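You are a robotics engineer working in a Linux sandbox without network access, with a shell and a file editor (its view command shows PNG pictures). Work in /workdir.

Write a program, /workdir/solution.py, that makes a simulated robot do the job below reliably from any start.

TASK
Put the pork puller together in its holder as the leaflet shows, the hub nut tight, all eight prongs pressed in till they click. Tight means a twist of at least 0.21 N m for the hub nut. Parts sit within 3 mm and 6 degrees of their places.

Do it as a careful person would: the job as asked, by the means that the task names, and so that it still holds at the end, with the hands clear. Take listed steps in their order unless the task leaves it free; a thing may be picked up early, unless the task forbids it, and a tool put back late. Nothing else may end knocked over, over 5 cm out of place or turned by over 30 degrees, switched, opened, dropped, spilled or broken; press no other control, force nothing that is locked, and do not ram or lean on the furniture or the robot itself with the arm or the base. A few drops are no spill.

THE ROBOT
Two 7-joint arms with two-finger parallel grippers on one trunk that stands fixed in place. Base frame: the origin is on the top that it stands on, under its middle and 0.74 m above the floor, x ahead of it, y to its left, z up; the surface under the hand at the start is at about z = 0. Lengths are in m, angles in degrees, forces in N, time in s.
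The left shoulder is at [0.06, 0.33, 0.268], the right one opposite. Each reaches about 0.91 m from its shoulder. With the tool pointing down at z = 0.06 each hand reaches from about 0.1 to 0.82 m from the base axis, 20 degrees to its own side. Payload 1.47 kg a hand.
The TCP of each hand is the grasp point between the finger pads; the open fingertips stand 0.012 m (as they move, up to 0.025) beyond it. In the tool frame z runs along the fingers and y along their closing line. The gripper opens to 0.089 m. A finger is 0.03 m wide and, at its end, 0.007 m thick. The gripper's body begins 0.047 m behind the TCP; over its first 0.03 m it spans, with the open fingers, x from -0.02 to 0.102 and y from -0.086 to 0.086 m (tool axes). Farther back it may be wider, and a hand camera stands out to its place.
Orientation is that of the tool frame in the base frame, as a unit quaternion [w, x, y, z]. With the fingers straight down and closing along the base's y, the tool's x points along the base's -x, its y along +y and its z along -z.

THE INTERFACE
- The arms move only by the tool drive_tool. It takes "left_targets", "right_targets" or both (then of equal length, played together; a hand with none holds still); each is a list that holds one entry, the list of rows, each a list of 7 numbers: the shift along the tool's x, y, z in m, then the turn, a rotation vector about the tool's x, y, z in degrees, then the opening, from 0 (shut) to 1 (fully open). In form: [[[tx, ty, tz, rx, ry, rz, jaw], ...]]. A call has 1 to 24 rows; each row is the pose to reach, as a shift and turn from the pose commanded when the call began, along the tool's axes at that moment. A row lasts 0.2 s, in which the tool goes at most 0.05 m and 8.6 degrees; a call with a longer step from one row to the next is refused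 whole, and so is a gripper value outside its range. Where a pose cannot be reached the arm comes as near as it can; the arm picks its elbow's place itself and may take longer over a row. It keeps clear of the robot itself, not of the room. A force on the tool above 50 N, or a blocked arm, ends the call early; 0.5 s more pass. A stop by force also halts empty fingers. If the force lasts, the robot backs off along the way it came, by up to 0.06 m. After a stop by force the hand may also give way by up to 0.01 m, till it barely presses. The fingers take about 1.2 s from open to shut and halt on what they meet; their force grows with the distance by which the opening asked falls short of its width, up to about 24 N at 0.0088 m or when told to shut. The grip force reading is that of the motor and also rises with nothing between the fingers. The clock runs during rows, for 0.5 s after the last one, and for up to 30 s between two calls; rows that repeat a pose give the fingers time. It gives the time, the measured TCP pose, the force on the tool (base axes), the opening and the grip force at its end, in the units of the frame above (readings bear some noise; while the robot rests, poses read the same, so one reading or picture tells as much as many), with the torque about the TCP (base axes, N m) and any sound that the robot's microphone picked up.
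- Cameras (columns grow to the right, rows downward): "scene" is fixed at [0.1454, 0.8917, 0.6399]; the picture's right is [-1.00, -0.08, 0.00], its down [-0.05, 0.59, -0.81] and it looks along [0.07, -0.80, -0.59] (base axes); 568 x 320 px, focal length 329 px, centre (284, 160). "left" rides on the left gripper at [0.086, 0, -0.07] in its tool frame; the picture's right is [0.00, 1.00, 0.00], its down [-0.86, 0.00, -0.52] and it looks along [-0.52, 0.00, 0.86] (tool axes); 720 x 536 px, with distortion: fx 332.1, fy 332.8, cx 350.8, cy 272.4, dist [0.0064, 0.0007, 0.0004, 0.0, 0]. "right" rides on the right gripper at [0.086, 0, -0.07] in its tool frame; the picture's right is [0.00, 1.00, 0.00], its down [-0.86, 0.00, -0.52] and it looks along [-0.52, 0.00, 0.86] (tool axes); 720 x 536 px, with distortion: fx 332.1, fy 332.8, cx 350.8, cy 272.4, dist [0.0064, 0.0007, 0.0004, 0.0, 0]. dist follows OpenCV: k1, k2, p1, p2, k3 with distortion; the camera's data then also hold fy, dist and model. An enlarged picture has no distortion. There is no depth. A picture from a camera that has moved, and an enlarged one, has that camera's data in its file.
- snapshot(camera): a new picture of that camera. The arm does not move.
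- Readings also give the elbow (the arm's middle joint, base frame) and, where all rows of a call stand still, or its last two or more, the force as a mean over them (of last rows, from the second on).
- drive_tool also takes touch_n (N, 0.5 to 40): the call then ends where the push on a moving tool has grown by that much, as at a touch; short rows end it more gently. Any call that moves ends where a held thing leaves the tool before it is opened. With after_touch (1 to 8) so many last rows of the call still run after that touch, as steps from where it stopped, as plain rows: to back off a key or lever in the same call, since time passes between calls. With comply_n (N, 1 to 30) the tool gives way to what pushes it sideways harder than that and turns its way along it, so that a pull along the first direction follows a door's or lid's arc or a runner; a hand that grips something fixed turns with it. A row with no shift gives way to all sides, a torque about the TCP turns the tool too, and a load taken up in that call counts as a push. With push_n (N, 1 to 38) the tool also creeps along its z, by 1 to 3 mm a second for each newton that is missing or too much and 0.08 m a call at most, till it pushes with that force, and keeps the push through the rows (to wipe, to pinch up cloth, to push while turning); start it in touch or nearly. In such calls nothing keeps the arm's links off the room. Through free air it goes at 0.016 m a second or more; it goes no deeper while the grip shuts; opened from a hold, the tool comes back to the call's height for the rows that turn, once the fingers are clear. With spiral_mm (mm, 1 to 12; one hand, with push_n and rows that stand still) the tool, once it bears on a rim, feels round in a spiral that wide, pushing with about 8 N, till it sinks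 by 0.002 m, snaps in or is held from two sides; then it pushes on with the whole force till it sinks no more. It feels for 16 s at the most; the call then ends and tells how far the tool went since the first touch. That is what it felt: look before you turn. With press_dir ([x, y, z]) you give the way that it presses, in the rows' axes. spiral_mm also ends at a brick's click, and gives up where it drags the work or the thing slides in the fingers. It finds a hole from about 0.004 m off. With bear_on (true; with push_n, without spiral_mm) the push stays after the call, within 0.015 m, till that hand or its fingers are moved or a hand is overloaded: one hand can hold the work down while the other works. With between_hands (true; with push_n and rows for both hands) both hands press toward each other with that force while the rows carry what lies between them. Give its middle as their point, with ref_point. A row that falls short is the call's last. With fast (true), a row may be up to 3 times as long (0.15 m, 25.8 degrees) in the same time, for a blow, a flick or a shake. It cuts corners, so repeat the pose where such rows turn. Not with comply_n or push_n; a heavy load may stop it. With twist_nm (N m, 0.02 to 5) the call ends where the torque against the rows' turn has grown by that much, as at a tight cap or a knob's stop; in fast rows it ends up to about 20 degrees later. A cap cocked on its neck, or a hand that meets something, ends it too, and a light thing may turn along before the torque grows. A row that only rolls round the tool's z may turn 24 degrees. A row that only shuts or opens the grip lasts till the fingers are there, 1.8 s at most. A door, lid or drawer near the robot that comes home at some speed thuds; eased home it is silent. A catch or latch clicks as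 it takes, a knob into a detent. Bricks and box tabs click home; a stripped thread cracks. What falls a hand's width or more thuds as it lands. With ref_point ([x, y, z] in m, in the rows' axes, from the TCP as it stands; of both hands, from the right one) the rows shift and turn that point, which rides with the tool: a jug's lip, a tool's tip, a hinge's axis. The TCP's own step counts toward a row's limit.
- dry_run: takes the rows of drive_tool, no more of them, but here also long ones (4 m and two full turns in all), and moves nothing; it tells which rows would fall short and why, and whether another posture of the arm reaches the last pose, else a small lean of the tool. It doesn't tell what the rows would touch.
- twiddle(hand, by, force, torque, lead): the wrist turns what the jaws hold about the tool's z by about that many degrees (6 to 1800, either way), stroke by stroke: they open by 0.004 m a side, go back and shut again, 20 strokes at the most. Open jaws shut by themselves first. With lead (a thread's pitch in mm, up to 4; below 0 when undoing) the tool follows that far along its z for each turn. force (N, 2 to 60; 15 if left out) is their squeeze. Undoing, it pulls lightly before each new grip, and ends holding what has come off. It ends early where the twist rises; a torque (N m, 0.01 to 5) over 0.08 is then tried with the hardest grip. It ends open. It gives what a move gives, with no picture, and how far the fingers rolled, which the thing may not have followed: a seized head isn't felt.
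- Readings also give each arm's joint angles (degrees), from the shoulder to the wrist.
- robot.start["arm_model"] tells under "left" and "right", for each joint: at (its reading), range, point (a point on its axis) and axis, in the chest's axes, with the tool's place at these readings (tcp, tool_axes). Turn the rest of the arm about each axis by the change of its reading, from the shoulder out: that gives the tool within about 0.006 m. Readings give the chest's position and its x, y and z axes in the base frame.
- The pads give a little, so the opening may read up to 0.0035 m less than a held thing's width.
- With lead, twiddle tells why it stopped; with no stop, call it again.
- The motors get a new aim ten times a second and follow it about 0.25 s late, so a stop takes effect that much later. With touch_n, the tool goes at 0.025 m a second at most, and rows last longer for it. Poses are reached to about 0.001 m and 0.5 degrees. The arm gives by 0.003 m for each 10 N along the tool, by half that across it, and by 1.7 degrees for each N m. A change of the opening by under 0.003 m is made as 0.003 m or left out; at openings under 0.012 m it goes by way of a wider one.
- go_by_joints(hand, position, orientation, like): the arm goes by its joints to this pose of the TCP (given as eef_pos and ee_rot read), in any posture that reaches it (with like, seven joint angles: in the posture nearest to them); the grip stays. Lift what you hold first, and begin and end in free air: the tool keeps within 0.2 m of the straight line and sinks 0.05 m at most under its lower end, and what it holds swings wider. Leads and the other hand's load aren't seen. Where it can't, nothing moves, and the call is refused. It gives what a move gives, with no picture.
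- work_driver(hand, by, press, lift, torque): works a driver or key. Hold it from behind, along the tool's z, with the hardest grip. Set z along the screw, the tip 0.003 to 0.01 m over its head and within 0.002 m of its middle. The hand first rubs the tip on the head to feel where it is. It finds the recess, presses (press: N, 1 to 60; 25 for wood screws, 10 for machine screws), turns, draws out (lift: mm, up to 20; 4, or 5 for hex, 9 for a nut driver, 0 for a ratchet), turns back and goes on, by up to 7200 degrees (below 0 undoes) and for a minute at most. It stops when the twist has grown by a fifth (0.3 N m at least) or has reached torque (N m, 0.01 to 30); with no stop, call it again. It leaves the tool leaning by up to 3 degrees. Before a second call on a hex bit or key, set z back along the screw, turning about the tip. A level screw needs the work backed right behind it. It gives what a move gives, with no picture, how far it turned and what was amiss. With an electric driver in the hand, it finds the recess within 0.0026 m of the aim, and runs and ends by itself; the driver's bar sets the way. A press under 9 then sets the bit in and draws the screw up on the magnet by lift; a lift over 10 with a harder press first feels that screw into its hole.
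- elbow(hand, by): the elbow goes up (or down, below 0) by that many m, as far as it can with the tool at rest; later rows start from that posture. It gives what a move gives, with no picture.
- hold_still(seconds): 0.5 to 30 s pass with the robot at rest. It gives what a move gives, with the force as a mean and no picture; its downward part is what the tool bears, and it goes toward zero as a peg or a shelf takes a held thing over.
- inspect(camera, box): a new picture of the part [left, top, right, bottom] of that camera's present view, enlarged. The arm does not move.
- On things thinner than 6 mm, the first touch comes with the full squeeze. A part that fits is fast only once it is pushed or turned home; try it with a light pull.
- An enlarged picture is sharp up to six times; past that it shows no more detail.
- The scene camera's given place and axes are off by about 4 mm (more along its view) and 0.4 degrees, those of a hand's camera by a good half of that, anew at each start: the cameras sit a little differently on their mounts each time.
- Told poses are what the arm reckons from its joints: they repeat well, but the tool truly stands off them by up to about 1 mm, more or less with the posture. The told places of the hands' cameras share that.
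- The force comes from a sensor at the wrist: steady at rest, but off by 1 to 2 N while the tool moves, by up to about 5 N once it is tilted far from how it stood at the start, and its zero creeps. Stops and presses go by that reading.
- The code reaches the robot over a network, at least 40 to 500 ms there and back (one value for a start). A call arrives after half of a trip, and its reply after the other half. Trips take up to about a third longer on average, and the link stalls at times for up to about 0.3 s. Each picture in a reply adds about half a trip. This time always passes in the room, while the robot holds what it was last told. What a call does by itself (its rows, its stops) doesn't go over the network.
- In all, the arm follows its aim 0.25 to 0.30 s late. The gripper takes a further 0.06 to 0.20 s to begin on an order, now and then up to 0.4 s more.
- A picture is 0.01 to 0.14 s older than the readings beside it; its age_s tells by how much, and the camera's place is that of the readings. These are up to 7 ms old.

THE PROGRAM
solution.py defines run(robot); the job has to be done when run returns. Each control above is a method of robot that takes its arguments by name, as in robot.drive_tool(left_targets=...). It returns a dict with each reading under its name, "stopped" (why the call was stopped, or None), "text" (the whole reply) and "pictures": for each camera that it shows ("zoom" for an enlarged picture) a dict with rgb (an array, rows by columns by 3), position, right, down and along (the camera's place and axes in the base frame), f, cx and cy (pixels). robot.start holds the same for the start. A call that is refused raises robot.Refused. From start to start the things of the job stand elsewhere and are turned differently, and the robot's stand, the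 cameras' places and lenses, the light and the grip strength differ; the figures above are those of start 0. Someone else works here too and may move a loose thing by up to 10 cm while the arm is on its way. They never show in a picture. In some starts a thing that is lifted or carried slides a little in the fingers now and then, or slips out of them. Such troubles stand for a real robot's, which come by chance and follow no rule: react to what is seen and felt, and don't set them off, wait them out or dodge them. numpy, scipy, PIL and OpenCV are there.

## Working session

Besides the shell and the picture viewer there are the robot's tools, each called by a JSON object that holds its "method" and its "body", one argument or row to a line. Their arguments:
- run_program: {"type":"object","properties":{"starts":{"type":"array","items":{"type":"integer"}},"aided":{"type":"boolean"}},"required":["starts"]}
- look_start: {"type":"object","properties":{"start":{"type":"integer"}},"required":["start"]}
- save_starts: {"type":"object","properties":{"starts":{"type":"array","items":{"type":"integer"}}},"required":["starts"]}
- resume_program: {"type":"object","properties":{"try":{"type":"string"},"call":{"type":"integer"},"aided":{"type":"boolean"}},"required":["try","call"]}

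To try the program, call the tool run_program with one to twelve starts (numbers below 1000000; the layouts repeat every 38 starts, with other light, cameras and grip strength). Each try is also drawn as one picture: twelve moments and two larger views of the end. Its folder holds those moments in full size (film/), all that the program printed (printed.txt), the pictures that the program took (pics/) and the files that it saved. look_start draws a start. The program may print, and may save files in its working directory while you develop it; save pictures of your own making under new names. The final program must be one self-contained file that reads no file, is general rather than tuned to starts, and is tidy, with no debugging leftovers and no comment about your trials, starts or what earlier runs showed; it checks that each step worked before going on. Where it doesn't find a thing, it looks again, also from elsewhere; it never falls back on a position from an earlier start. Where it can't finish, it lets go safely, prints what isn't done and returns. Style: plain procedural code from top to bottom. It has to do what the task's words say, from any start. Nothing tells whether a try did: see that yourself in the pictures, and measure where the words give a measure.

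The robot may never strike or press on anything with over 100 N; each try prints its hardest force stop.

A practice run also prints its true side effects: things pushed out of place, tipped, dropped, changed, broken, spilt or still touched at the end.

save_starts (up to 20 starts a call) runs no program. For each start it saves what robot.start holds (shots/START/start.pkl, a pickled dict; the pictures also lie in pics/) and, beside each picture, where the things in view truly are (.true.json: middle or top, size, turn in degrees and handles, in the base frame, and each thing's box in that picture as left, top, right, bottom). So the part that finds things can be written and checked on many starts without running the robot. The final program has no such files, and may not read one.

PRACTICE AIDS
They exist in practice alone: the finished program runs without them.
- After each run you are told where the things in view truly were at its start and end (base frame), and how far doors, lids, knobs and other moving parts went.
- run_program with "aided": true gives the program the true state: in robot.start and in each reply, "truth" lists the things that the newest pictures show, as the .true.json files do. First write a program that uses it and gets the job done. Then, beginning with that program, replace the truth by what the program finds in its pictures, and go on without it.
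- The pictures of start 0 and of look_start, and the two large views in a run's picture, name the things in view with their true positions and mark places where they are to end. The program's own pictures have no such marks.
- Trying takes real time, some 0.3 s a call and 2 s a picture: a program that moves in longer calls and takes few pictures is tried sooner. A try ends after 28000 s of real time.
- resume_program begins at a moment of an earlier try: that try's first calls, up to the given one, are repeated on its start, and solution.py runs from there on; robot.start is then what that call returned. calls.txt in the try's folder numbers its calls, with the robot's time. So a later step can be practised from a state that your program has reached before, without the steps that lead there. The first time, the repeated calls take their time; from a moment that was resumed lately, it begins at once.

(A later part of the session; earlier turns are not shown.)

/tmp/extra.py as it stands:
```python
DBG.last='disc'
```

```bash
cd /workdir; cat src/d_find.py; cat dev/hard.py; cat /tmp/t4.py
```

```text
# ---------------------------------------------------------------- finding things by colour

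def blank_out(mask, view, shape, pose):
    for solid in shape:
        points = to_base(pose, skin([solid], 0.02))
        points = points[to_local(view.pose, points)[:, 2] > 0.25 * length(points - view.pose[0])]
        if len(points):
            cv2.fillConvexPoly(mask, cv2.convexHull(np.int32(project(view, points))), 0)


def colour_masks(view):
    """Masks of the table's green, the parts' colours, and of all that the robot leaves in sight."""
    logs = np.log(cv2.GaussianBlur(view.rgb.astype(np.float32), (0, 0), 1.0) + 4)
    red, blue = logs[..., 0] - logs[..., 1], logs[..., 2] - logs[..., 1]
    seen = np.ones(red.shape, np.uint8)
    seen[-20:] = 0
    for shape, pose in view.screens + TRUNK:
        blank_out(seen, view, shape, pose)
    greenish = (red + blue < -0.2) & (red < 0.03) & (blue > -0.55)
    table = (np.median(red[greenish]), np.median(blue[greenish])) if greenish.mean() > 0.05 else (-0.15, -0.23)
    red, blue = red - table[0], blue - table[1]
    masks = {'seen': cv2.erode(seen, np.ones((11, 11))) > 0,
             'green': (red + blue < 0.2) & (abs(red - blue) < 0.2),
             'red': (red > 0.4) & (blue > -0.1),
             'yellow': (red > 0.18) & (blue < -0.28)}
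    masks['grey'] = ~(masks['green'] | masks['red'] | masks['yellow'])
    return {colour: (mask & masks['seen']).astype(np.float32) for colour, mask in masks.items()}


CELL = 4 * MM
MAP = np.stack(np.meshgrid(np.arange(-0.2, 0.85, CELL), np.arange(-1, 1, CELL), [8 * MM], indexing='ij'), -1)[:, :, 0]


def table_map(views, height=0.0):
    """The views' colour masks laid on the table; green seen from anywhere beats what hides it from elsewhere."""
    layers = dict.fromkeys(views[0].masks, 0)
    for view in views:
        pixels = project(view, MAP + UP * height)
        for colour, mask in view.masks.items():
            layers[colour] = np.maximum(layers[colour], sample(mask, pixels) * in_picture(view, pixels))
    return {colour: layer if colour in ('green', 'seen') else layer * (1 - layers['green'])
            for colour, layer in layers.items()}


def table_sides(views):
    """How far the table reaches to the right and to the left."""
    ahead = (MAP[:, 0, 0] > 0.15) & (MAP[:, 0, 0] < 0.5)
    across = MAP[0, table_map(views)['green'][ahead].mean(0) > 0.4, 1]
    return across.min(initial=0), across.max(initial=0)


def footprint_guesses(layers, colour, reach_of, yaws):
    """The best few places and yaws for a patch of a colour with green around it.

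    reach_of(x, y) tells how many mm a point of the thing's frame lies outside the patch (nan: no matter).
    """
    ticks = np.arange(-62, 63) * CELL
    offsets = np.stack(np.meshgrid(ticks, ticks, [0], indexing='ij'), -1)[:, :, 0]
    best, best_yaw = np.full(MAP.shape[:2], -1.0), np.zeros(MAP.shape[:2])
    for yaw in yaws:
        local = offsets @ turn(UP * yaw) / MM
        reach = reach_of(local[..., 0], local[..., 1])
        patch, rim = (reach < -2) & (reach > -40), (reach > 4) & (reach < 24)
        score = (cv2.filter2D(layers[colour] - layers['green'], -1, patch / patch.sum())
                 + cv2.filter2D(layers['green'] - layers[colour], -1, rim / rim.sum()))
        best_yaw[score > best] = yaw
        best = np.maximum(best, score)
    guesses = []
    least = max(0.6, 0.75 * best.max())
    while len(guesses) < 3 and best.max() > least:
        cell = np.unravel_index(best.argmax(), best.shape)
        guesses.append((*MAP[cell][:2], best_yaw[cell]))
        best[length(MAP - MAP[cell]) < 0.06] = -1
    return guesses


def on_plane(view, pixel, height):
    way = view.pose[1] @ np.r_[(pixel - view.centre) / view.focal, 1]
    return view.pose[0] + way * (height - view.pose[0][2]) / min(way[2], -0.05)


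def yellow_spots(view, height):
    """The middles of small yellow patches with table around them."""
    count, labels, _, middles = cv2.connectedComponentsWithStats(view.masks['yellow'].astype(np.uint8))
    spots = []
    for label in range(1, count):
        patch, spot = (labels == label).astype(np.uint8), on_plane(view, middles[label], height)
        area = patch.sum() * (length(spot - view.pose[0]) / view.focal[0] / MM) ** 2
        rim = cv2.dilate(patch, np.ones((15, 15))) > cv2.dilate(patch, np.ones((7, 7)))
        if 200 < area < 3500 and view.masks['green'][rim].mean() > 0.3:
            spots.append(spot)
    return spots


def rough_poses(name, views):
    """Poses that the colours suggest for a thing, each with the range (mm, degrees) to search around it."""
    if name in ('sleeve', 'nut'):
        height = SHAPES[name][0]['outer'][-1, 1] * 0.6
        return [(standing(*spot[:2]), 8, 0) for view in views for spot in yellow_spots(view, height)]
    layers = table_map(views)
    if name in ('guard', 'disc'):
        colour, radius, yaws = ('red', 78, [0]) if name == 'guard' else ('grey', 68, [0, 30, 60])
        guesses = footprint_guesses(layers, colour, lambda x, y: np.hypot(x, y) - radius, [0])
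        return [(standing(x, y, 0, yaw), 12, 15 * (name == 'disc')) for x, y, _ in guesses for yaw in yaws]
    if name == 'leaflet':
        guesses = footprint_guesses(layers, 'grey', lambda x, y: np.where(y < 40, np.maximum(abs(x) - 210, -y), np.nan),
                                    range(-135, -44, 3))
        return [(chain(standing(x, y, 0, yaw), (0 * UP, LEAFLET_LEAN)), 30, 4) for x, y, yaw in guesses]
    half = SHAPES[name][0]['high'] / MM
    guesses = footprint_guesses(layers, 'grey', lambda x, y: np.maximum(abs(x) - half[0], abs(y) - half[1]),
                                range(0, 180, 5))
    return [(standing(x, y, 0, yaw + flip), 12, 6) for x, y, yaw in guesses for flip in (0, 180)]


def candidates(name, shape, views, others=()):
    """Poses of a thing that fit the views, with their merit, the best first."""
    found = []
    for pose, shift, spin in rough_poses(name, views):
        ranges = [shift, shift, 0, 0, 0, spin]
        counts = np.array([len(visible_edges(view, shape, pose, others)[0]) for view in views])
        fits = [fit([views[k]], shape, pose, ranges, ranges, others=others) for k in np.argsort(-counts)[:2]]
        weights = np.sort(counts)[::-1][:2] + 1
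        merits = np.array([merit for _, merit in fits])
        found.append((fits[np.argmax(merits * weights)][0], merits @ weights / weights.sum()))
    return sorted(found, key=merit_of, reverse=True)


# ---------------------------------------------------------------- finding a part that may lie any way

COLOURS = {'guard': 'red', 'disc': 'grey', 'sleeve': 'yellow', 'nut': 'yellow'}
KEYED = ('shaft', 'disc')
STACK = 0.07


def ground_heights(others):
    """How high things reach over each cell of the map: all of them, and only those lower than the fitted guard."""
    heights, levels = np.zeros((2, *MAP.shape[:2])), np.arange(0.5, 220, 1.5) * MM
    for shape, pose in others:
        near = length((MAP - pose[0])[..., :2]) < 0.15
        columns = (MAP[near] * [1, 1, 0])[:, None] + levels[:, None] * UP
        for layer in heights[:1 + (pose[0][2] < STACK)]:
            layer[near] = np.maximum(layer[near], (inside(shape, to_local(pose, columns), 0) * levels).max(1))
    return heights


def open_cells(place, radius, leaflet):
    """The cells around the place, but for those under the leaflet and the robot."""
    beside = to_local(standing(*leaflet[0], yaw_of(leaflet)), MAP)
    free = (length((MAP - place)[..., :2]) < radius) & (MAP[..., 0] > -0.05) & (MAP[..., 0] < 0.7)
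    free &= (beside[..., 1] < 0) | (abs(beside[..., 0]) > 0.22)
    for base in (*BASES.values(), 0):
        free &= length(MAP - base) > 0.07
    return np.argwhere(free)


def tilt_step(name):
    """The step between tilts that moves the part's ends by about two cells."""
    return 90 / np.ceil(max(height_of(name) / 2, radius_of(name)) * np.pi / 4 / CELL)


def attitudes(name):
    step, steepest = tilt_step(name), 45 if name in ('guard', 'disc') else 91 if name in COLOURS else 130
    return [turn(UP * azimuth) @ turn([0, -tilt, 0]) for tilt in np.arange(0, steepest, step)
            for azimuth in np.linspace(0, 360, int(360 * np.sin(np.radians(tilt)) / step) + 1, endpoint=False)]


def resting_places(points, ahead, cells, grounds):
    """Lets a part, given by points about its middle, down on the grounds at each cell.

    Returns its middles where it is then borne both ahead of the middle and behind it.
    """
    points, strides, middles = points[np.argsort(points[:, 2])], [MAP.shape[1], 1], []
    underside = points[np.unique(np.round(points[:, :2] / (2 * CELL)), axis=0, return_index=True)[1]]
    steps, front = np.round(underside[:, :2] / CELL).astype(int) @ strides, underside @ ahead > 0
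    for ground in grounds:
        rises = ground.ravel()[(cells @ strides)[:, None] + steps] - underside[:, 2]
        steady = abs(rises[:, front].max(1) - rises[:, ~front].max(1)) < 6 * MM
        middles.append(np.c_[MAP[tuple(cells.T)][:, :2], rises.max(1)][steady])
    return np.unique(np.vstack(middles), axis=0)


def strange_edges(view, known):
    """For eight directions, how clear an edge passes near each pixel, but for the edges of known things.

    Given twice: for a part low down, which the stack may hide, and for one on the stack.
    """
    free = view.masks['seen'].copy()
    covers = [(SHAPES[name], pose) for name, pose in known.items() if name in ('guard', 'disc') and pose[0][2] > STACK]
    for name, pose in known.items():
        points, normals = visible_edges(view, SHAPES[name], pose, covers)
        pixels, along = project(view, points), normals[:, ::-1] * [7, -7]
        cv2.polylines(free, np.int32(np.stack([pixels - along, pixels + along], 1)), False, 0, 7)
        if name in ('leaflet', *PRONGS) or (name == 'shaft' and len(covers) < 2):
            blank_out(free, view, SHAPES[name], pose)
    low = free.copy()
    for shape, pose in covers:
        blank_out(low, view, shape, pose)
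    angles, near = np.arange(8) * np.pi / 4, cv2.getStructuringElement(cv2.MORPH_ELLIPSE, (9, 9))
    return np.array([[cv2.dilate(np.float32(mask * (view.field @ [-np.cos(a), -np.sin(a)])), near) for a in angles]
                     for mask in (low, free)])


def half_outline(name):
    """Edge points of the part's round body, about its middle, on one side of it."""
    body = [solid for solid in SHAPES[name][:2] if 'outer' in solid and not solid['at'].any()]
    if name == 'shaft':
        body.append(turned([(7, 1.5), (7, 44.5)]))
    edges = shape_edges(body, np.array([9.0, 0, 0]), 3 * MM) - np.r_[0, 0, height_of(name) / 2, 0, 0, 0]
    edges = edges[(edges[:, 1] > 0) & ((abs(edges[:, 5]) > 0.5) | (edges[:, 0] > 3.5 * MM) | (name in COLOURS))]
    return edges[np.linspace(0, len(edges) - 1, 30).astype(int)]


def outline_support(view, strange, colour, edges, middles, axis):
    """How well the view bears out both sides of a round part about each of the middles."""
    across, met = unit(np.cross(axis, view.pose[0] - middles)), []
    for side in (-1, 1):
        frames = np.stack([np.cross(across, axis), side * across, axis + 0 * across], 1)
        points = middles[:, None] + edges[:, :3] @ frames
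        pixels = project(view, points)
        ways = project(view, points + edges[:, 3:] * MM @ frames) - pixels
        x, y = np.moveaxis(np.clip(pixels + 0.5, 0, np.array(view.rgb.shape[1::-1]) - 1).astype(int), -1, 0)
        bins = np.round(np.arctan2(ways[..., 1], ways[..., 0]) * 8 / np.pi).astype(int) % 8
        met.append(strange[(middles[:, 2:] > STACK).astype(int), bins, y, x] * in_picture(view, pixels))
        if colour:
            met[-1] += 0.4 * sample(view.masks[colour], project(view, middles[:, None] + 0.7 * edges[:, :3] @ frames))
    return (np.min(met, axis=0) + np.mean(met, axis=0)).mean(1) / 2


def best_two(merits):
    return np.sort(merits, axis=0)[-2:].mean(0)


def likely_poses(name, views, known, cells, grounds):
    """The few poses over the cells, standing, lying or leaning, in which the part best explains the views."""
    half, edges = UP * height_of(name) / 2, half_outline(name)
    points, stranges = skin(SHAPES[name], 6 * MM) - half, [strange_edges(view, known) for view in views]
    found, poses = [], []
    for axes in attitudes(name):
        middles = resting_places(points @ axes.T, np.cross(axes[:, 1], UP), cells, grounds)
        if not len(middles):
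            continue
        for stride, count in ((7, 150), (1, 10)):
            scores = best_two([outline_support(view, strange, COLOURS.get(name), edges[stride // 2::stride], middles, axes[:, 2])
                               for view, strange in zip(views, stranges)])
            best = np.argsort(-scores)[:count]
            middles, scores = middles[best], scores[best]
        found += [(score, (middle - axes @ half, axes)) for score, middle in zip(scores, middles)]
    for score, pose in sorted(found, key=lambda entry: -entry[0]):
        if len(poses) < 8 and all(length(ends_of(name, pose) - ends_of(name, other)).max() > 0.015 for other in poses):
            poses.append(pose)
            log(f'   lead {score:.2f} {show(pose)} axis {pose[1][:, 2]}')  #D
    return poses


def fit_roll(views, name, pose, others):
    """Finds how the shaft or the disc is turned about its own axis."""
    rolled = [chain(pose, standing(0, 0, 0, roll)) for roll in range(-45, 45, 10)]
    return max((fit(views, SHAPES[name], start, [0.5, 0.5, 0, 0, 0, 5], [0, 0, 0, 0, 0, 5], start, others)
                for start in rolled), key=merit_of)


def laid_flat(name, pose):
    """The pose standing or lying on the bare table that is closest to the given one."""
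    tilt = 0 if tilt_of(pose) < 45 else 94.2 if name == 'shaft' else 90
    axes = turn(turn(UP * heading(pose[1][:, 2]))[:, 1] * (tilt - tilt_of(pose))) @ pose[1]
    lowest = (skin(SHAPES[name], 4 * MM) @ axes[2]).min() if tilt else 0
    return np.r_[(ends_of(name, pose).mean(0) - axes[:, 2] * height_of(name) / 2)[:2], -lowest], axes


def evidence(view, name, pose, others):
    """How well the view bears out the part: also by its colour or, for a rod, by the edges that a plain bar would not have."""
    pose, merit = fit([view], SHAPES[name], pose, [1, 1, 1, 0.5, 0.5, 0], others=others)
    if name in COLOURS:
        pixels = project(view, to_base(pose, skin(SHAPES[name], 4 * MM)))
        return merit * min(3 * sample(view.masks[COLOURS[name]], pixels[None]).mean(), 1)
    points, normals = visible_edges(view, SHAPES[name], pose, others)
    telling = abs(length(to_local(pose, points)[:, :2]) - 6 * MM) > 0.9 * MM
    met = edges_met(view, project(view, points[telling]), normals[telling]) if telling.any() else []
    return min(merit, 1.4 * sum(met) / (len(met) + 5))


def at_rest(name, pose, others):
    """Tells whether the part is borne both ahead of its middle and behind it, and isn't sunk in the table."""
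    points = to_base(pose, skin(SHAPES[name], 3 * MM))
    gaps = np.min([points[:, 2], *[distance(shape, to_local(place, points)) for shape, place in others]], axis=0)
    ahead = (points - ends_of(name, pose).mean(0)) @ turn(UP * heading(pose[1][:, 2]))[:, 0] > 0
    return max(abs(gaps[ahead].min()), abs(gaps[~ahead].min())) < 2.5 * MM


def fit_stray(name, guess, views, others):
    """Fits a part that may lie any way. Its merit is that in the two views that show it best."""
    shape, ranges = SHAPES[name], [5, 5, 8, 0.7 * tilt_step(name), 0.7 * tilt_step(name), 0]
    pose, merit = fit(views, shape, guess, ranges, ranges, (ends_of(name, guess).mean(0), guess[1]), others)
    flat = laid_flat(name, pose)
    points = to_base(flat, skin(shape, 4 * MM))
    if (length(ends_of(name, flat) - ends_of(name, pose)).max() < 10 * MM and abs(tilt_of(flat) - tilt_of(pose)) < 14
            and not any(inside(other, to_local(place, points), -2 * MM).any() for other, place in others)):
        ranges = [6, 6, 0, 0, 0, 4 * (tilt_of(flat) > 45)]
        flat, flat_merit = fit(views, shape, flat, ranges, ranges, (ends_of(name, flat).mean(0), np.eye(3)), others)
        pose = flat if flat_merit > 0.75 * merit else pose
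    if name in KEYED:
        pose, _ = fit_roll(views, name, pose, others)
    merits = [evidence(view, name, pose, others) for view in views]
    log(f'   stray {show(pose)} mid {ends_of(name, pose).mean(0) / MM} axis {pose[1][:, 2]} q {np.array(merits)}')  #D
    return pose, best_two(merits) * (1 if at_rest(name, pose, others) else 0.8)
exec(open('/workdir/dev/lost.py').read())
import re,os
def hard_cases(prefixes=('044','046','047')):
    out=[]
    for p in prefixes:
      for f in sorted(glob.glob(f'/workdir/runs/{p}*/log.txt')):
        L=open(f).read().split('\n'); d=os.path.dirname(f); last=None
        for i,l in enumerate(L):
            if 'DROP' in l: last=None
            if '] nudge' in l or 'no way to reach' in l:
                k=max(k for k in range(i) if re.search(r'\] search\d+',L[k])); n=int(re.search(r'search(\d+)',L[k]).group(1))
                if n==last: continue
                first=last is None; last=n
                S=pickle.load(open(f'{d}/search{n:02d}.pkl','rb')); best=(0,None)
                for x in L[k:i]:
                    m=re.search(r'stray \((\S+) (\S+) (\S+) .*mid \[(.*?)\] axis \[(.*?)\] q \[(.*?)\]',x)
                    if m:
                        q=np.sort(np.array(m.group(6).split(),float))[-2:].mean()
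                        foot=np.array(m.group(1,2,3),float)*MM; ax=unit(np.array(m.group(4).split(),float)*MM-foot)
                        if q>best[0]: best=(q,(foot,turn(UP*heading(ax))@turn([0,np.degrees(np.arccos(ax[2])),0])))
                st=max(k for k in range(i) if '] ===' in L[k]); st=int(re.search(r'state(\d+)',L[st]).group(1))
                out.append(dict(run=os.path.basename(d),n=n,first=first,name=S['name'],poses={**S['poses'],S['name']:best[1]},state=st))
    return out
def enter(c):
    vars(job).update(pickle.load(open(f"/workdir/runs/{c['run']}/state{c['state']:02d}.pkl",'rb'))[1]); job.poses=dict(c['poses']); job.mishaps=[]
    job.sides=job.poses['holder'][0][1]+np.array([-0.65,0.65]); job.lost.setdefault(c['name'],None)
def pt(name, plan):
    t = chain(inverse(job.poses[name]), plan.tool)
    return f"cost {plan.cost:.1f} {plan.hand} w{plan.width/MM:.0f} o{plan.opening/MM:.0f} lean {np.degrees(np.arccos(np.clip(-t[1][2,2],-1,1)))*-np.sign(t[1][2,0]):.0f} at {(t[0]+t[1][:,2]*0.025)[2]/MM:.0f} tilt {180-tilt_of(plan.tool):.0f}"
def plot(c,size=300,span=0.26):
    enter(c); name=c['name']; mid=ends_of(name,job.poses[name]).mean(0); im=np.full((size,size,3),255,np.uint8)
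    for o,(shape,pose) in [*[(o,(SHAPES[o],p)) for o,p in job.poses.items() if o!=name],*[('t',t) for t in TRUNK],(name,(SHAPES[name],job.poses[name]))]:
        if length((pose[0]-mid)[:2])>0.45: continue
        P=to_base(pose,skin(shape,2*MM if o!='leaflet' else 6*MM)); P=P[np.argsort(P[:,2])]
        if o=='guard' and pose[0][2]>0.07 or o=='disc' and mid[2]<0.1: P=P[length(to_local(pose,P)[:,:2])>radius_of(o)-2*MM]
        for p in P:
            u,v=(np.array([mid[1]-p[1],mid[0]-p[0]])/span+0.5)*size; h=np.clip((p[2]-mid[2]+0.01)/0.08,0,1)
            cv2.circle(im,(int(u),int(v)),1,(0,0,255) if o==name else (int(230-100*h),int(230-230*h),int(230-230*h)),-1)
    cv2.putText(im,f"{c['run'][:3]}_{c['run'][9:]}:{c['n']} z{mid[2]/MM:.0f}",(3,14),0,0.5,(0,0,0),1); return im
exec(open('/workdir/dev/hard.py').read())
C=pickle.load(open('/tmp/hard.pkl','rb'))
half=int(sys.argv[1])
pick=[c for c in C if c['first'] or (c['run'][9:],c['n']) in (('1065',8),('1087',4),('1095',20),('1078',12))]
for c in pick[half::2]:
    enter(c); name=c['name']; p=job.poses[name]
    mid=ends_of(name,p).mean(0)
    if 0.015<mid[2]<0.03 and '296' not in c['run']: p=(p[0]+UP*(0.0194-mid[2]),p[1])
    job.poses[name]=p; out=f"{c['run'][9:]}:{c['n']} base {len(grip_plans(name,None))}"
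    loose=sorted([o for o in job.poses if o in STEPS and o!=name and o not in job.placed and length(job.poses[o][0]-mid)<0.13],key=lambda o:length(job.poses[o][0]-mid))
    real=dict(job.poses)
    for k,o in enumerate(loose):
        del job.poses[o]; P=grip_plans(name,None)
        if P: out+=f' | without {k+1}: {pt(name,P[0])}'; break
    job.poses=real; best=[]
    for yaw in (15,-15,30,-30):
        for s in (0.15,0.45,0.75):
            piv=to_base(p,UP*height_of(name)*s); job.poses[name]=shifted(p,np.array([0,0,0,0,0,yaw]),(piv,np.eye(3)))
            P=[q for q in grip_plans(name,None) if length((to_base(q.tool,0.022*UP)-piv)[:2])<0.016]
            if P: best.append((P[0].cost+abs(yaw),f'yaw {yaw} at {s} {pt(name,P[0])}'))
    print(out,'|',min(best)[1] if best else '-',len(best),flush=True)
```

```bash
cd /workdir; cat dev/real.py; for r in 040 041 042 043 044; do python3 dev/real.py $r; done 2>&1 | cut -c1-220 | head -90; ls runs | cut -c1-3 | uniq -c | tail -22
```

```text
import glob,re,sys
n=0
for f in sorted(glob.glob(f'runs/{sys.argv[1]}*/log.txt')):
    L=open(f).read().split('\n'); 
    n+=1
    for i,l in enumerate(L):
        if 'SETBACK' in l and ('slipped' in l or 'slid through' in l):
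            g=max([k for k in range(i) if 'gripped' in L[k]] or [0])
            if any('DROP' in x for x in L[g:i]): continue
            pl=[x for x in L[:g] if ' plan ' in x][-1:]
            mv=[re.sub(r' err.* o(\S+) J.*',r' o\1',re.sub(r' y\S+ t\S+\)',')',x)).replace('      . ','') for x in L[g:i] if ' . ' in x]
            print(f[5:-8],l.split('SETBACK')[1][5:19],re.sub(r'.*lean','lean',pl[0])[:22] if pl else '',L[g][:6],'|',' '.join(re.sub(r'\.\d','',x) for x in mv[-4:]))
print(n)
040_start200 nut slipped ou lean -45 at 11 tilt 45 [706]  | [707] r n1 (401 -558 40) o26 [710] r n2 (443 -554 84) o26 [715] r n14 (368 -570 54) o26 [717] r n1 (369 -572 40) o0
1
1
1
043_start232 long prong 1 s  [1]    | [655] r n3 (219 -485 72) o32 [659] r n1 (219 -485 111) o12 [661] r n1 (218 -485 142) o12 [664] r n24 (273 -436 262) o0
043_start238 nut slipped ou  [1]    | [274] l n1 (545 349 28) o48 [278] l n2 (544 349 69) o28 [280] l n1 (544 349 98) o28 [283] l n15 (479 133 156) o0
043_start238 short prong 2   [1]    | [603] r n1 (207 -313 63) o31 [607] r n2 (208 -314 104) o12 [609] r n1 (208 -313 134) o12 [612] r n22 (301 -189 254) o0
043_start240 long prong 4 s  [1]    | [964] r n1 (222 -531 110) o12 [966] r n1 (223 -530 137) o0 [969] r n1 (222 -530 110) o31 [971] r n1 (223 -531 140) o31
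043_start240 long prong 4 s  [1]    | [1023] r n1 (222 -532 71) o32 [1027] r n1 (223 -530 110) o12 [1029] r n1 (222 -531 140) o12 [1032] r n22 (285 -448 166) o0
043_start256 long prong 2 s  [1]    | [850] r n3 (377 -464 70) o32 [855] r n1 (377 -463 109) o12 [857] r n1 (377 -464 140) o12 [861] r n24 (367 -313 299) o0
043_start256 long prong 4 s  [1]    | [1003] r n1 (374 -560 69) o32 [1007] r n2 (373 -559 110) o12 [1009] r n1 (374 -560 140) o12 [1013] r n24 (383 -503 339) o0
043_start264 disc slipped o  [1]    | [218] r n3 (355 177 35) o36 [221] r n2 (356 177 65) o0 [224] r n1 (355 176 75) o36 [225] r n1 (356 176 106) o36
12
044_start268 short prong 1  lean -45 at 33 tilt 52 [534]  | [534] r n1 (308 -193 184) o0 [536] r n1 (308 -194 184) o18 [539] r n2 (317 -146 221) o18
044_start268 long prong 4 s lean 135 at 11 tilt 45 [1616] | [1617] r n1 (300 -396 41) o8 [1618] r n3 (303 -410 47) o0 [1621] r n1 (298 -395 42) o18 [1624] r n2 (322 -431 83) o18
044_start285 nut slipped ou lean -0 at 4 tilt 0 no [281]  | [283] l n1 (391 215 68) o26 [284] l n1 (391 214 83) o0 [288] l n1 (391 214 68) o48 [290] l n1 (390 215 98) o48
044_start285 short prong 3  lean 88 at 42 tilt 2 n [791]  | [792] l n1 (175 -26 38) o12 [795] l n2 (174 -26 97) o12 [801] l n22 (349 363 131) o0
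044_start288 long prong 2 s lean -45 at 26 tilt 45 [1176] | [1178] l n1 (245 426 40) o12 [1180] l n2 (242 458 72) o0 [1184] l n2 (245 426 42) o32 [1187] l n2 (240 468 84) o32
044_start288 long prong 2 s lean -0 at 30 tilt 0 n [1267] | [1269] l n2 (340 481 95) o9 [1270] l n2 (341 481 93) o9 [1272] l n1 (340 480 94) o32 [1274] l n1 (340 481 126) o32
044_start293 short prong 3  lean -45 at 19 tilt 45 [811]  | [812] l n1 (296 406 41) o12 [815] l n2 (270 440 84) o12 [822] l n24 (429 599 62) o0
044_start293 long prong 1 s lean -74 at 36 tilt 16 [1151] | [1153] l n1 (389 100 40) o12 [1156] l n2 (405 94 98) o12 [1161] l n18 (443 -25 73) o0
044_start293 long prong 1 s lean -92 at 9 tilt 2 n [1300] | [1301] r n1 (438 32 37) o12 [1304] r n2 (436 30 97) o0 [1309] r n2 (438 31 38) o31 [1312] r n2 (436 31 97) o31
044_start299 short prong 3  lean 45 at 19 tilt 45  [803]  | [804] r n1 (418 -286 41) o12 [807] r n2 (413 -328 83) o12 [811] r n24 (418 -308 76) o0
044_start299 long prong 1 s lean -0 at 30 tilt 0 n [1101] | [1104] r n2 (419 -279 95) o12 [1106] r n1 (420 -280 124) o12 [1108] r n8 (379 -129 189) o0
044_start299 long prong 2 s lean -90 at 39 tilt 30 [1322] | [1324] r n1 (344 -99 35) o78 [1325] r n2 (357 -104 59) o54 [1329] r n1 (344 -98 35) o88 [1332] r n2 (372 -112 87) o88
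044_start300 shaft slipped  lean -0 at 96 tilt 0 n [152]  | [155] r n1 (233 -407 174) o12 [157] r n1 (233 -408 204) o12 [162] r n13 (270 -202 203) o0
044_start300 short prong 3  lean -45 at 19 tilt 45 [1233] | [1234] r n1 (378 -569 41) o12 [1238] r n2 (371 -611 84) o12 [1242] r n20 (400 -600 75) o0
12
      1 026
      4 027
      1 028
      1 029
     12 030
      8 031
     12 032
     10 033
      1 034
     12 035
      3 036
     10 037
      2 038
     10 039
      1 040
      1 041
      1 042
     12 043
     12 044
     12 045
     12 046
     12 047
```

```bash
cd /workdir; cat dev/hooks.py; cat dev/res.sh; cat dev/build.sh
```

```text
# ==== development only
import pickle, time, os
np.set_printoptions(precision=2, suppress=True, linewidth=170)
DBG = SimpleNamespace(n=0, f=open('log.txt', 'w'), truth=[], pics=0, calls=0, dumps=0, resume=None, drop=[], last=None, seed=0, searches=0, span=(0.05, 1), skip=False, t0=time.time(), limit=2600, flip=False)
TNAME = dict(shaft='drive shaft', guard='splash guard', sleeve='spacer sleeve', disc='prong disc', nut='hub nut')
def log(s):
    DBG.f.write(f"[{job.reading['time_s']:.0f}] {s}\n"); DBG.f.flush()
_print = print
def print(s, *a):
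    if not s.startswith('Setback'): _print(s, *a)
def show(p): return f"({p[0][0]*1e3:.1f} {p[0][1]*1e3:.1f} {p[0][2]*1e3:.1f} y{yaw_of(p):.1f} t{tilt_of(p):.1f})"
def log_reply(r):
    for l in r['text'].split('\n'):
        if l.startswith(('heard', 'stopped')) and 'as much as was asked' not in l: log('   ! ' + l[:200])
def log_drive(hand, aim, error, twist, n, options):
    r = job.reading
    log(f"      . {hand[0]} n{n} {show(measured(hand))} err {error*1e3} {twist} F{np.array(r[hand+'_ft_force'])} o{opening_of(hand)*1e3:.1f} J{np.array(r[hand+'_joint angles']).astype(int)} {'STOP' if r['stopped'] else ''}")
def log_slide(old, new, frame, merit):
    d = (to_base(new, to_local(old, frame[0])) - frame[0]) @ frame[1]
    log(f"   slide {d*1e3} {turn_of(new[1] @ old[1].T) @ frame[1]} q{merit:.2f}")
def plan_text(name, plan):
    t = chain(inverse(job.poses[name]), plan.tool); j = arm_posture(plan.hand, stacked([plan.tool, plan.at_seat]))[0]
    return f"cost {plan.cost:.1f} {plan.hand} w{plan.width/MM:.0f} o{plan.opening/MM:.0f} lean {np.degrees(np.arccos(np.clip(-t[1][2,2],-1,1)))*-np.sign(t[1][2,0]):.0f} at {(t[0]+t[1][:,2]*0.025)[2]/MM:.0f} tilt {180-tilt_of(plan.tool):.0f}"
def log_plan(name, seat, plan, count, n): log(f'plan {name} {"seat" if seat else "aside"} {plan_text(name, plan)} no {count} of {n}')
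def log_truth(tag, hand, name):
    mine = chain(measured(hand), job.grip) if job.held else job.poses[name]
    c = to_base(mine, UP * height_of(name) / 2)
    T = [t for t in DBG.truth if t['name'] == TNAME.get(name, name[:-2])]
    if T:
        t = min(T, key=lambda t: length(c - t['centre']))
        log(f"   truth {tag} {name}: mine-true {(c - t['centre'])*1e3} yaw {yaw_of(mine):.1f}/{t['yaw']} tilt {tilt_of(mine):.1f}/{t['tilt']}")
_make_view, _fit, _run = make_view, fit, run
def make_view(hand, picture):
    v = _make_view(hand, picture); DBG.pics += 1; v.index = DBG.pics
    cv2.imwrite(f'view{v.index:03d}.png', v.rgb[..., ::-1])
    pickle.dump({k: getattr(v, k) for k in ('pose', 'focal', 'bulge', 'centre', 'screens')}, open(f'view{v.index:03d}.pkl', 'wb'))
    return v
def fit(views, shape, pose, spread, search=None, frame=None, others=()):
    p, q = _fit(views, shape, pose, spread, search, frame, others)
    if not hasattr(views[0], 'masks'):
        name = next((k for k, s in SHAPES.items() if s is shape), 'rack+'); DBG.n += 1
        log(f"   fit#{DBG.n} v{views[0].index} {name} {show(p)} moved {(p[0]-pose[0])*1e3} q{q:.2f}")
        pickle.dump(dict(view=views[0].index, name=name, args=(shape, pose, spread, search, frame, others), result=(p, q)), open(f'fit{DBG.n:03d}.pkl', 'wb'))
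    return p, q
class Spy:
    def __init__(s, r): s.r = r; s.start = r.start; s.Refused = r.Refused
    def __getattr__(s, k):
        def call(**kw):
            DBG.calls += 1
            out = getattr(s.r, k)(**kw)
            if k in ('inspect', 'snapshot') and out.get('truth'):
                t = out['truth']; DBG.truth = t['things'] if isinstance(t, dict) else t
            return out
        return call
def dump(tag):
    DBG.dumps += 1
    state = {k: v for k, v in vars(job).items() if k not in ('robot', 'reading')}
    state['reading'] = {k: v for k, v in job.reading.items() if k not in ('pictures', 'truth')}
    pickle.dump((DBG.calls, state), open(f'state{DBG.dumps:02d}.pkl', 'wb'))
    log(f'=== {tag} state{DBG.dumps:02d} call {DBG.calls}')
_fit_part, _begin = fit_part, begin
class Enough(Exception): pass
def fit_part(name):
    if DBG.last and STEPS.index(name) > STEPS.index(DBG.last): raise Enough
    if time.time() - DBG.t0 > DBG.limit: log('TIME LIMIT'); raise Enough
    dump(name); _fit_part(name)
def log_search(name, views, place):
    DBG.searches += 1
    pickle.dump(dict(name=name, views=[v.index for v in views], place=place, poses=job.poses, last=job.lost[name][0], seat=seat_of(name), truth=DBG.truth), open(f'search{DBG.searches:02d}.pkl', 'wb'))
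    log(f'search{DBG.searches:02d} {name} round {place/MM} views {[v.index for v in views]} truth ' + str([(np.array(t['centre'])/MM, t['tilt'], t['yaw']) for t in DBG.truth if t['name'] == TNAME.get(name, name[:-2])
        and all(length(ends_of(o, p).mean(0) - t['centre']) > 0.009 for o, p in job.poses.items() if o in PRONGS)]))
_travel = travel
def travel(hand, goal):
    if job.held in DBG.drop:
        DBG.drop.remove(job.held)
        rng = np.random.default_rng(DBG.seed + STEPS.index(job.held) * 10007 + int(abs(job.robot.start['left_eef_pos'][0]) * 1e4))
        path = in_rows(job.aim[hand], clear_route(hand, goal))
        k = int(rng.uniform(*DBG.span) * len(path))
        if k > 18: drive(hand, path[:k - 18]); path, k = path[k - 18:], 18
        rows = rows_for(hand, in_rows(job.aim[hand], path)[:k + 3])
        for row in rows[hand + '_targets'][0][k:]: row[6] = (job.width + 0.012) / FULL_OPENING
        note_reply(job.robot.drive_tool(**rows)); job.aim[hand] = measured(hand)
        log(f'DROP {job.held} at row {k} of {len(path)} {show(measured(hand))}')
        drive_rows = rows_for(hand, [job.aim[hand]]); note_reply(job.robot.drive_tool(**drive_rows))
        check_hold(hand)
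    _travel(hand, goal)
def begin(robot):
    if DBG.resume is None: return _begin(robot)
    import base64
    DBG.calls, state = pickle.loads(base64.b64decode(DBG.resume))
    job.goal, job.lost, job.trips = None, {}, 0
    job.sides = state['poses']['holder'][0][1] + np.array([-0.65, 0.65])
    vars(job).update(state); job.robot = robot
    job.mishaps = [m for m in job.mishaps if len(m) == 2]
_get_ready = get_ready
def get_ready():
    if DBG.resume is None: _get_ready()
_make_room = make_room
def make_room(name):
    if DBG.resume is None: _make_room(name)
_persist, _note_loss = persist, note_loss
def note_loss(name, pose, place):
    _note_loss(name, pose, place)
    if DBG.skip: del job.lost[name][1][16:]
def persist(tries, action, *arguments):
    if not (DBG.skip and action is fit_part and arguments[0] in PRONGS): return _persist(tries, action, *arguments)
    ok = _persist(8, action, *arguments)
    log(f'OUTCOME {arguments[0]} {"ok" if ok else "GAVE UP"}')
    if not ok and job.held: _persist(2, lay_aside, job.hand)
    return True
def run(robot):
    t = time.time()
    try: _run(Spy(robot))
    except Enough: leave()
    except Exception as e:
        import traceback; log('CRASH ' + traceback.format_exc()); print('CRASH', repr(e))
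    finally: log(f'end real {time.time()-t:.0f}s cpu {time.process_time():.0f}s')
# sh dev/res.sh RUNPREFIX STATENO [extra.py]
cd /workdir; sh dev/build.sh
python3 - "$@" <<'PY'
import sys,glob,pickle,base64
f=glob.glob(f'runs/{sys.argv[1]}*/state{int(sys.argv[2]):02d}.pkl')[0]; b=open(f,'rb').read()
open('solution.py','a').write(f"\nDBG.resume = {base64.b64encode(b)!r}\n"+(open(sys.argv[3]).read() if len(sys.argv)>3 else ''))
print(f,'call',pickle.loads(b)[0])
PY
cd /workdir
if [ "$1" = final ]; then cat src/*.py | grep -v '#D$' > solution.py; else cat src/*.py dev/hooks.py > solution.py; fi
python3 -c "import ast;ast.parse(open('solution.py').read())"
```

```bash
cd /workdir; cp -r src /tmp/src_047b; cat src/c_fit.py | sed -n 1,140p; cat dev/ed.py
```

```text
def inside(shape, points, margin):
    """Which of the points lie in the shape when it is grown by the margin."""
    found = np.zeros(points.shape[:-1], bool)
    for solid in shape:
        if 'low' in solid:
            found |= ((points > solid['low'] - margin) & (points < solid['high'] + margin)).all(-1)
            continue
        outer, inner = solid['outer'], solid['inner']
        r, z = np.hypot(points[..., 0] - solid['at'][0], points[..., 1] - solid['at'][1]), points[..., 2] - solid['at'][2]
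        near = (z > outer[0, 1] - margin) & (z < outer[-1, 1] + margin) & (r < outer[:, 0].max() + margin)
        r, height = r[near], z[near]
        hit = r < np.interp(height, outer[:, 1], outer[:, 0]) + margin
        if len(inner):
            hit &= r > np.interp(height, inner[:, 1], inner[:, 0]) - margin
        found[near] |= hit
    return found


def distance(shape, points):
    """How far each point lies from the shape, with its bores filled."""
    gaps = []
    for solid in shape:
        if 'low' in solid:
            gaps.append(length(np.maximum(np.maximum(solid['low'] - points, points - solid['high']), 0)))
            continue
        local, outer = points - solid['at'], solid['outer']
        r, z = length(local[..., :2]), local[..., 2]
        gaps += [np.hypot(np.maximum(r - max(r0, r1), 0), z - np.clip(z, z0, z1))
                 for (r0, z0), (r1, z1) in zip(outer, outer[1:]) if z1 > z0]
    return np.min(gaps, axis=0)


def skin(shape, spacing):
    """Points on the outside of a shape."""
    points = []
    for solid in shape:
        if 'low' in solid:
            ticks = [np.linspace(low, high, int((high - low) / spacing) + 2)
                     for low, high in zip(solid['low'], solid['high'])]
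            grid = np.stack(np.meshgrid(*ticks), -1).reshape(-1, 3)
            points.append(grid[((grid == solid['low']) | (grid == solid['high'])).any(1)])
            continue
        profile = np.vstack([solid['outer'][0] * [0, 1], solid['outer']])
        rings = [ring for first, second in zip(profile, profile[1:])
                 for ring in np.linspace(first, second, int(length(second - first) / spacing) + 2)[1:]]
        points += [ring_points(solid['at'] + UP * z, r, spacing)[:, :3] for r, z in rings]
    return np.vstack(points)


def height_of(name):
    return max(solid['outer'][-1, 1] for solid in SHAPES[name] if 'outer' in solid)


def radius_of(name):
    return max(solid['outer'][:, 0].max() for solid in SHAPES[name] if 'outer' in solid)


def ends_of(name, pose):
    return to_base(pose, [0 * UP, height_of(name) * UP])


def flipped(name, pose):
    return chain(pose, (height_of(name) * UP, turn([180, 0, 0])))


def line_points(start, end, spacing):
    """Points along a line, each followed by the line's direction."""
    step = np.subtract(end, start)
    count = int(round(length(step) / spacing))
    along = (np.arange(count)[:, None] + 0.5) / max(count, 1)
    return np.hstack([start + along * step, np.tile(step / max(length(step), 1e-9), (count, 1))])


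def ring_points(middle, radius, spacing):
    angle = np.linspace(0, 2 * np.pi, max(8, int(2 * np.pi * radius / spacing)), endpoint=False)
    cos, sin, zero = np.cos(angle), np.sin(angle), 0 * angle
    return np.hstack([middle + radius * np.c_[cos, sin, zero], np.c_[-sin, cos, zero]])


def shape_edges(shape, eye, spacing):
    """Creases and silhouettes of a shape seen from the eye, in the shape's frame."""
    edges = []
    for solid in shape:
        if 'low' in solid:
            corners = np.array([solid['low'], solid['high']])
            for axis in range(3):
                for i, j in ((0, 0), (0, 1), (1, 0), (1, 1)):
                    ends = corners.copy()
                    ends[:, axis - 1], ends[:, axis - 2] = corners[i, axis - 1], corners[j, axis - 2]
                    edges.append(line_points(*ends, 2 * spacing))
            continue
        at, outer = solid['at'], solid['outer']
        edges += [ring_points(at + UP * z, r, spacing) for r, z in np.vstack([outer, solid['inner']]) if r > 0]
        sight = eye - at
            if z1 - z0 > spacing:
                cosine = (r0 + (r1 - r0) * (sight[2] - z0) / (z1 - z0)) / length(sight[:2])
                for side in (-1, 1) if abs(cosine) < 1 else ():
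                    out = turn(UP * (heading(sight) + side * np.degrees(np.arccos(cosine))))[:, 0]
                    edges.append(line_points(at + out * r0 + UP * z0, at + out * r1 + UP * z1, spacing))
    return np.vstack(edges)


def unhidden(points, eye, bodies):
    """Which of the points can be seen from the eye past the bodies, pairs of shape and pose."""
    ways = (eye - points) / length(eye - points)[:, None]
    steps = np.r_[0.3, 0.6, 1, 1.5, np.arange(2, 30, 1.5), np.arange(30, length(eye - points).max(initial=0) / MM, 5)] * MM
    rays = points[:, None] + steps[:, None] * ways[:, None]
    clear = np.ones(len(points), bool)
    for shape, pose in bodies:
        clear[clear] = ~inside(shape, to_local(pose, rays[clear]), -0.1 * MM).any(1)
    return clear


# ---------------------------------------------------------------- measuring in pictures

def project(view, points):
    local = to_local(view.pose, points)
    flat = local[..., :2] / np.maximum(local[..., 2:], 1e-3)
    flat = flat * (1 + view.bulge * (flat ** 2).sum(-1, keepdims=True))
    return flat * view.focal + view.centre


def in_picture(view, pixels):
    return ((pixels > 3) & (pixels < np.array(view.rgb.shape[1::-1]) - 4)).all(-1)


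def sample(image, pixels):
    pixels = np.asarray(pixels, np.float32)
    return cv2.remap(image, pixels[..., 0], pixels[..., 1], cv2.INTER_LINEAR, borderMode=cv2.BORDER_REPLICATE)


def prepare(view):
    """Adds a smoothed picture, its noise and a field of edge directions that ignores contrast.

    Edges count by their sharpness, which tells outlines from shadows and from the gleam on metal.
    """
    view.smooth = cv2.GaussianBlur(np.sqrt(view.rgb.astype(np.float32) + 8), (0, 0), 1.0)
    gx, gy = (cv2.Sobel(view.smooth, cv2.CV_32F, *order, scale=0.125) for order in ((1, 0), (0, 1)))
def sub(path, old, new, count=1):
    s=open(path).read(); assert old in s, (path, old[:60]); open(path,'w').write(s.replace(old,new,count))
def between(path, a, b, new):
    s=open(path).read(); i=s.index(a); j=s.index(b,i) if b else len(s); open(path,'w').write(s[:i]+new+s[j:])
A,B,C,D,E,F=['/workdir/src/'+n+'.py' for n in ('a_head','b_shapes','c_fit','d_find','e_move','f_task')]; H='/workdir/dev/hooks.py'
```

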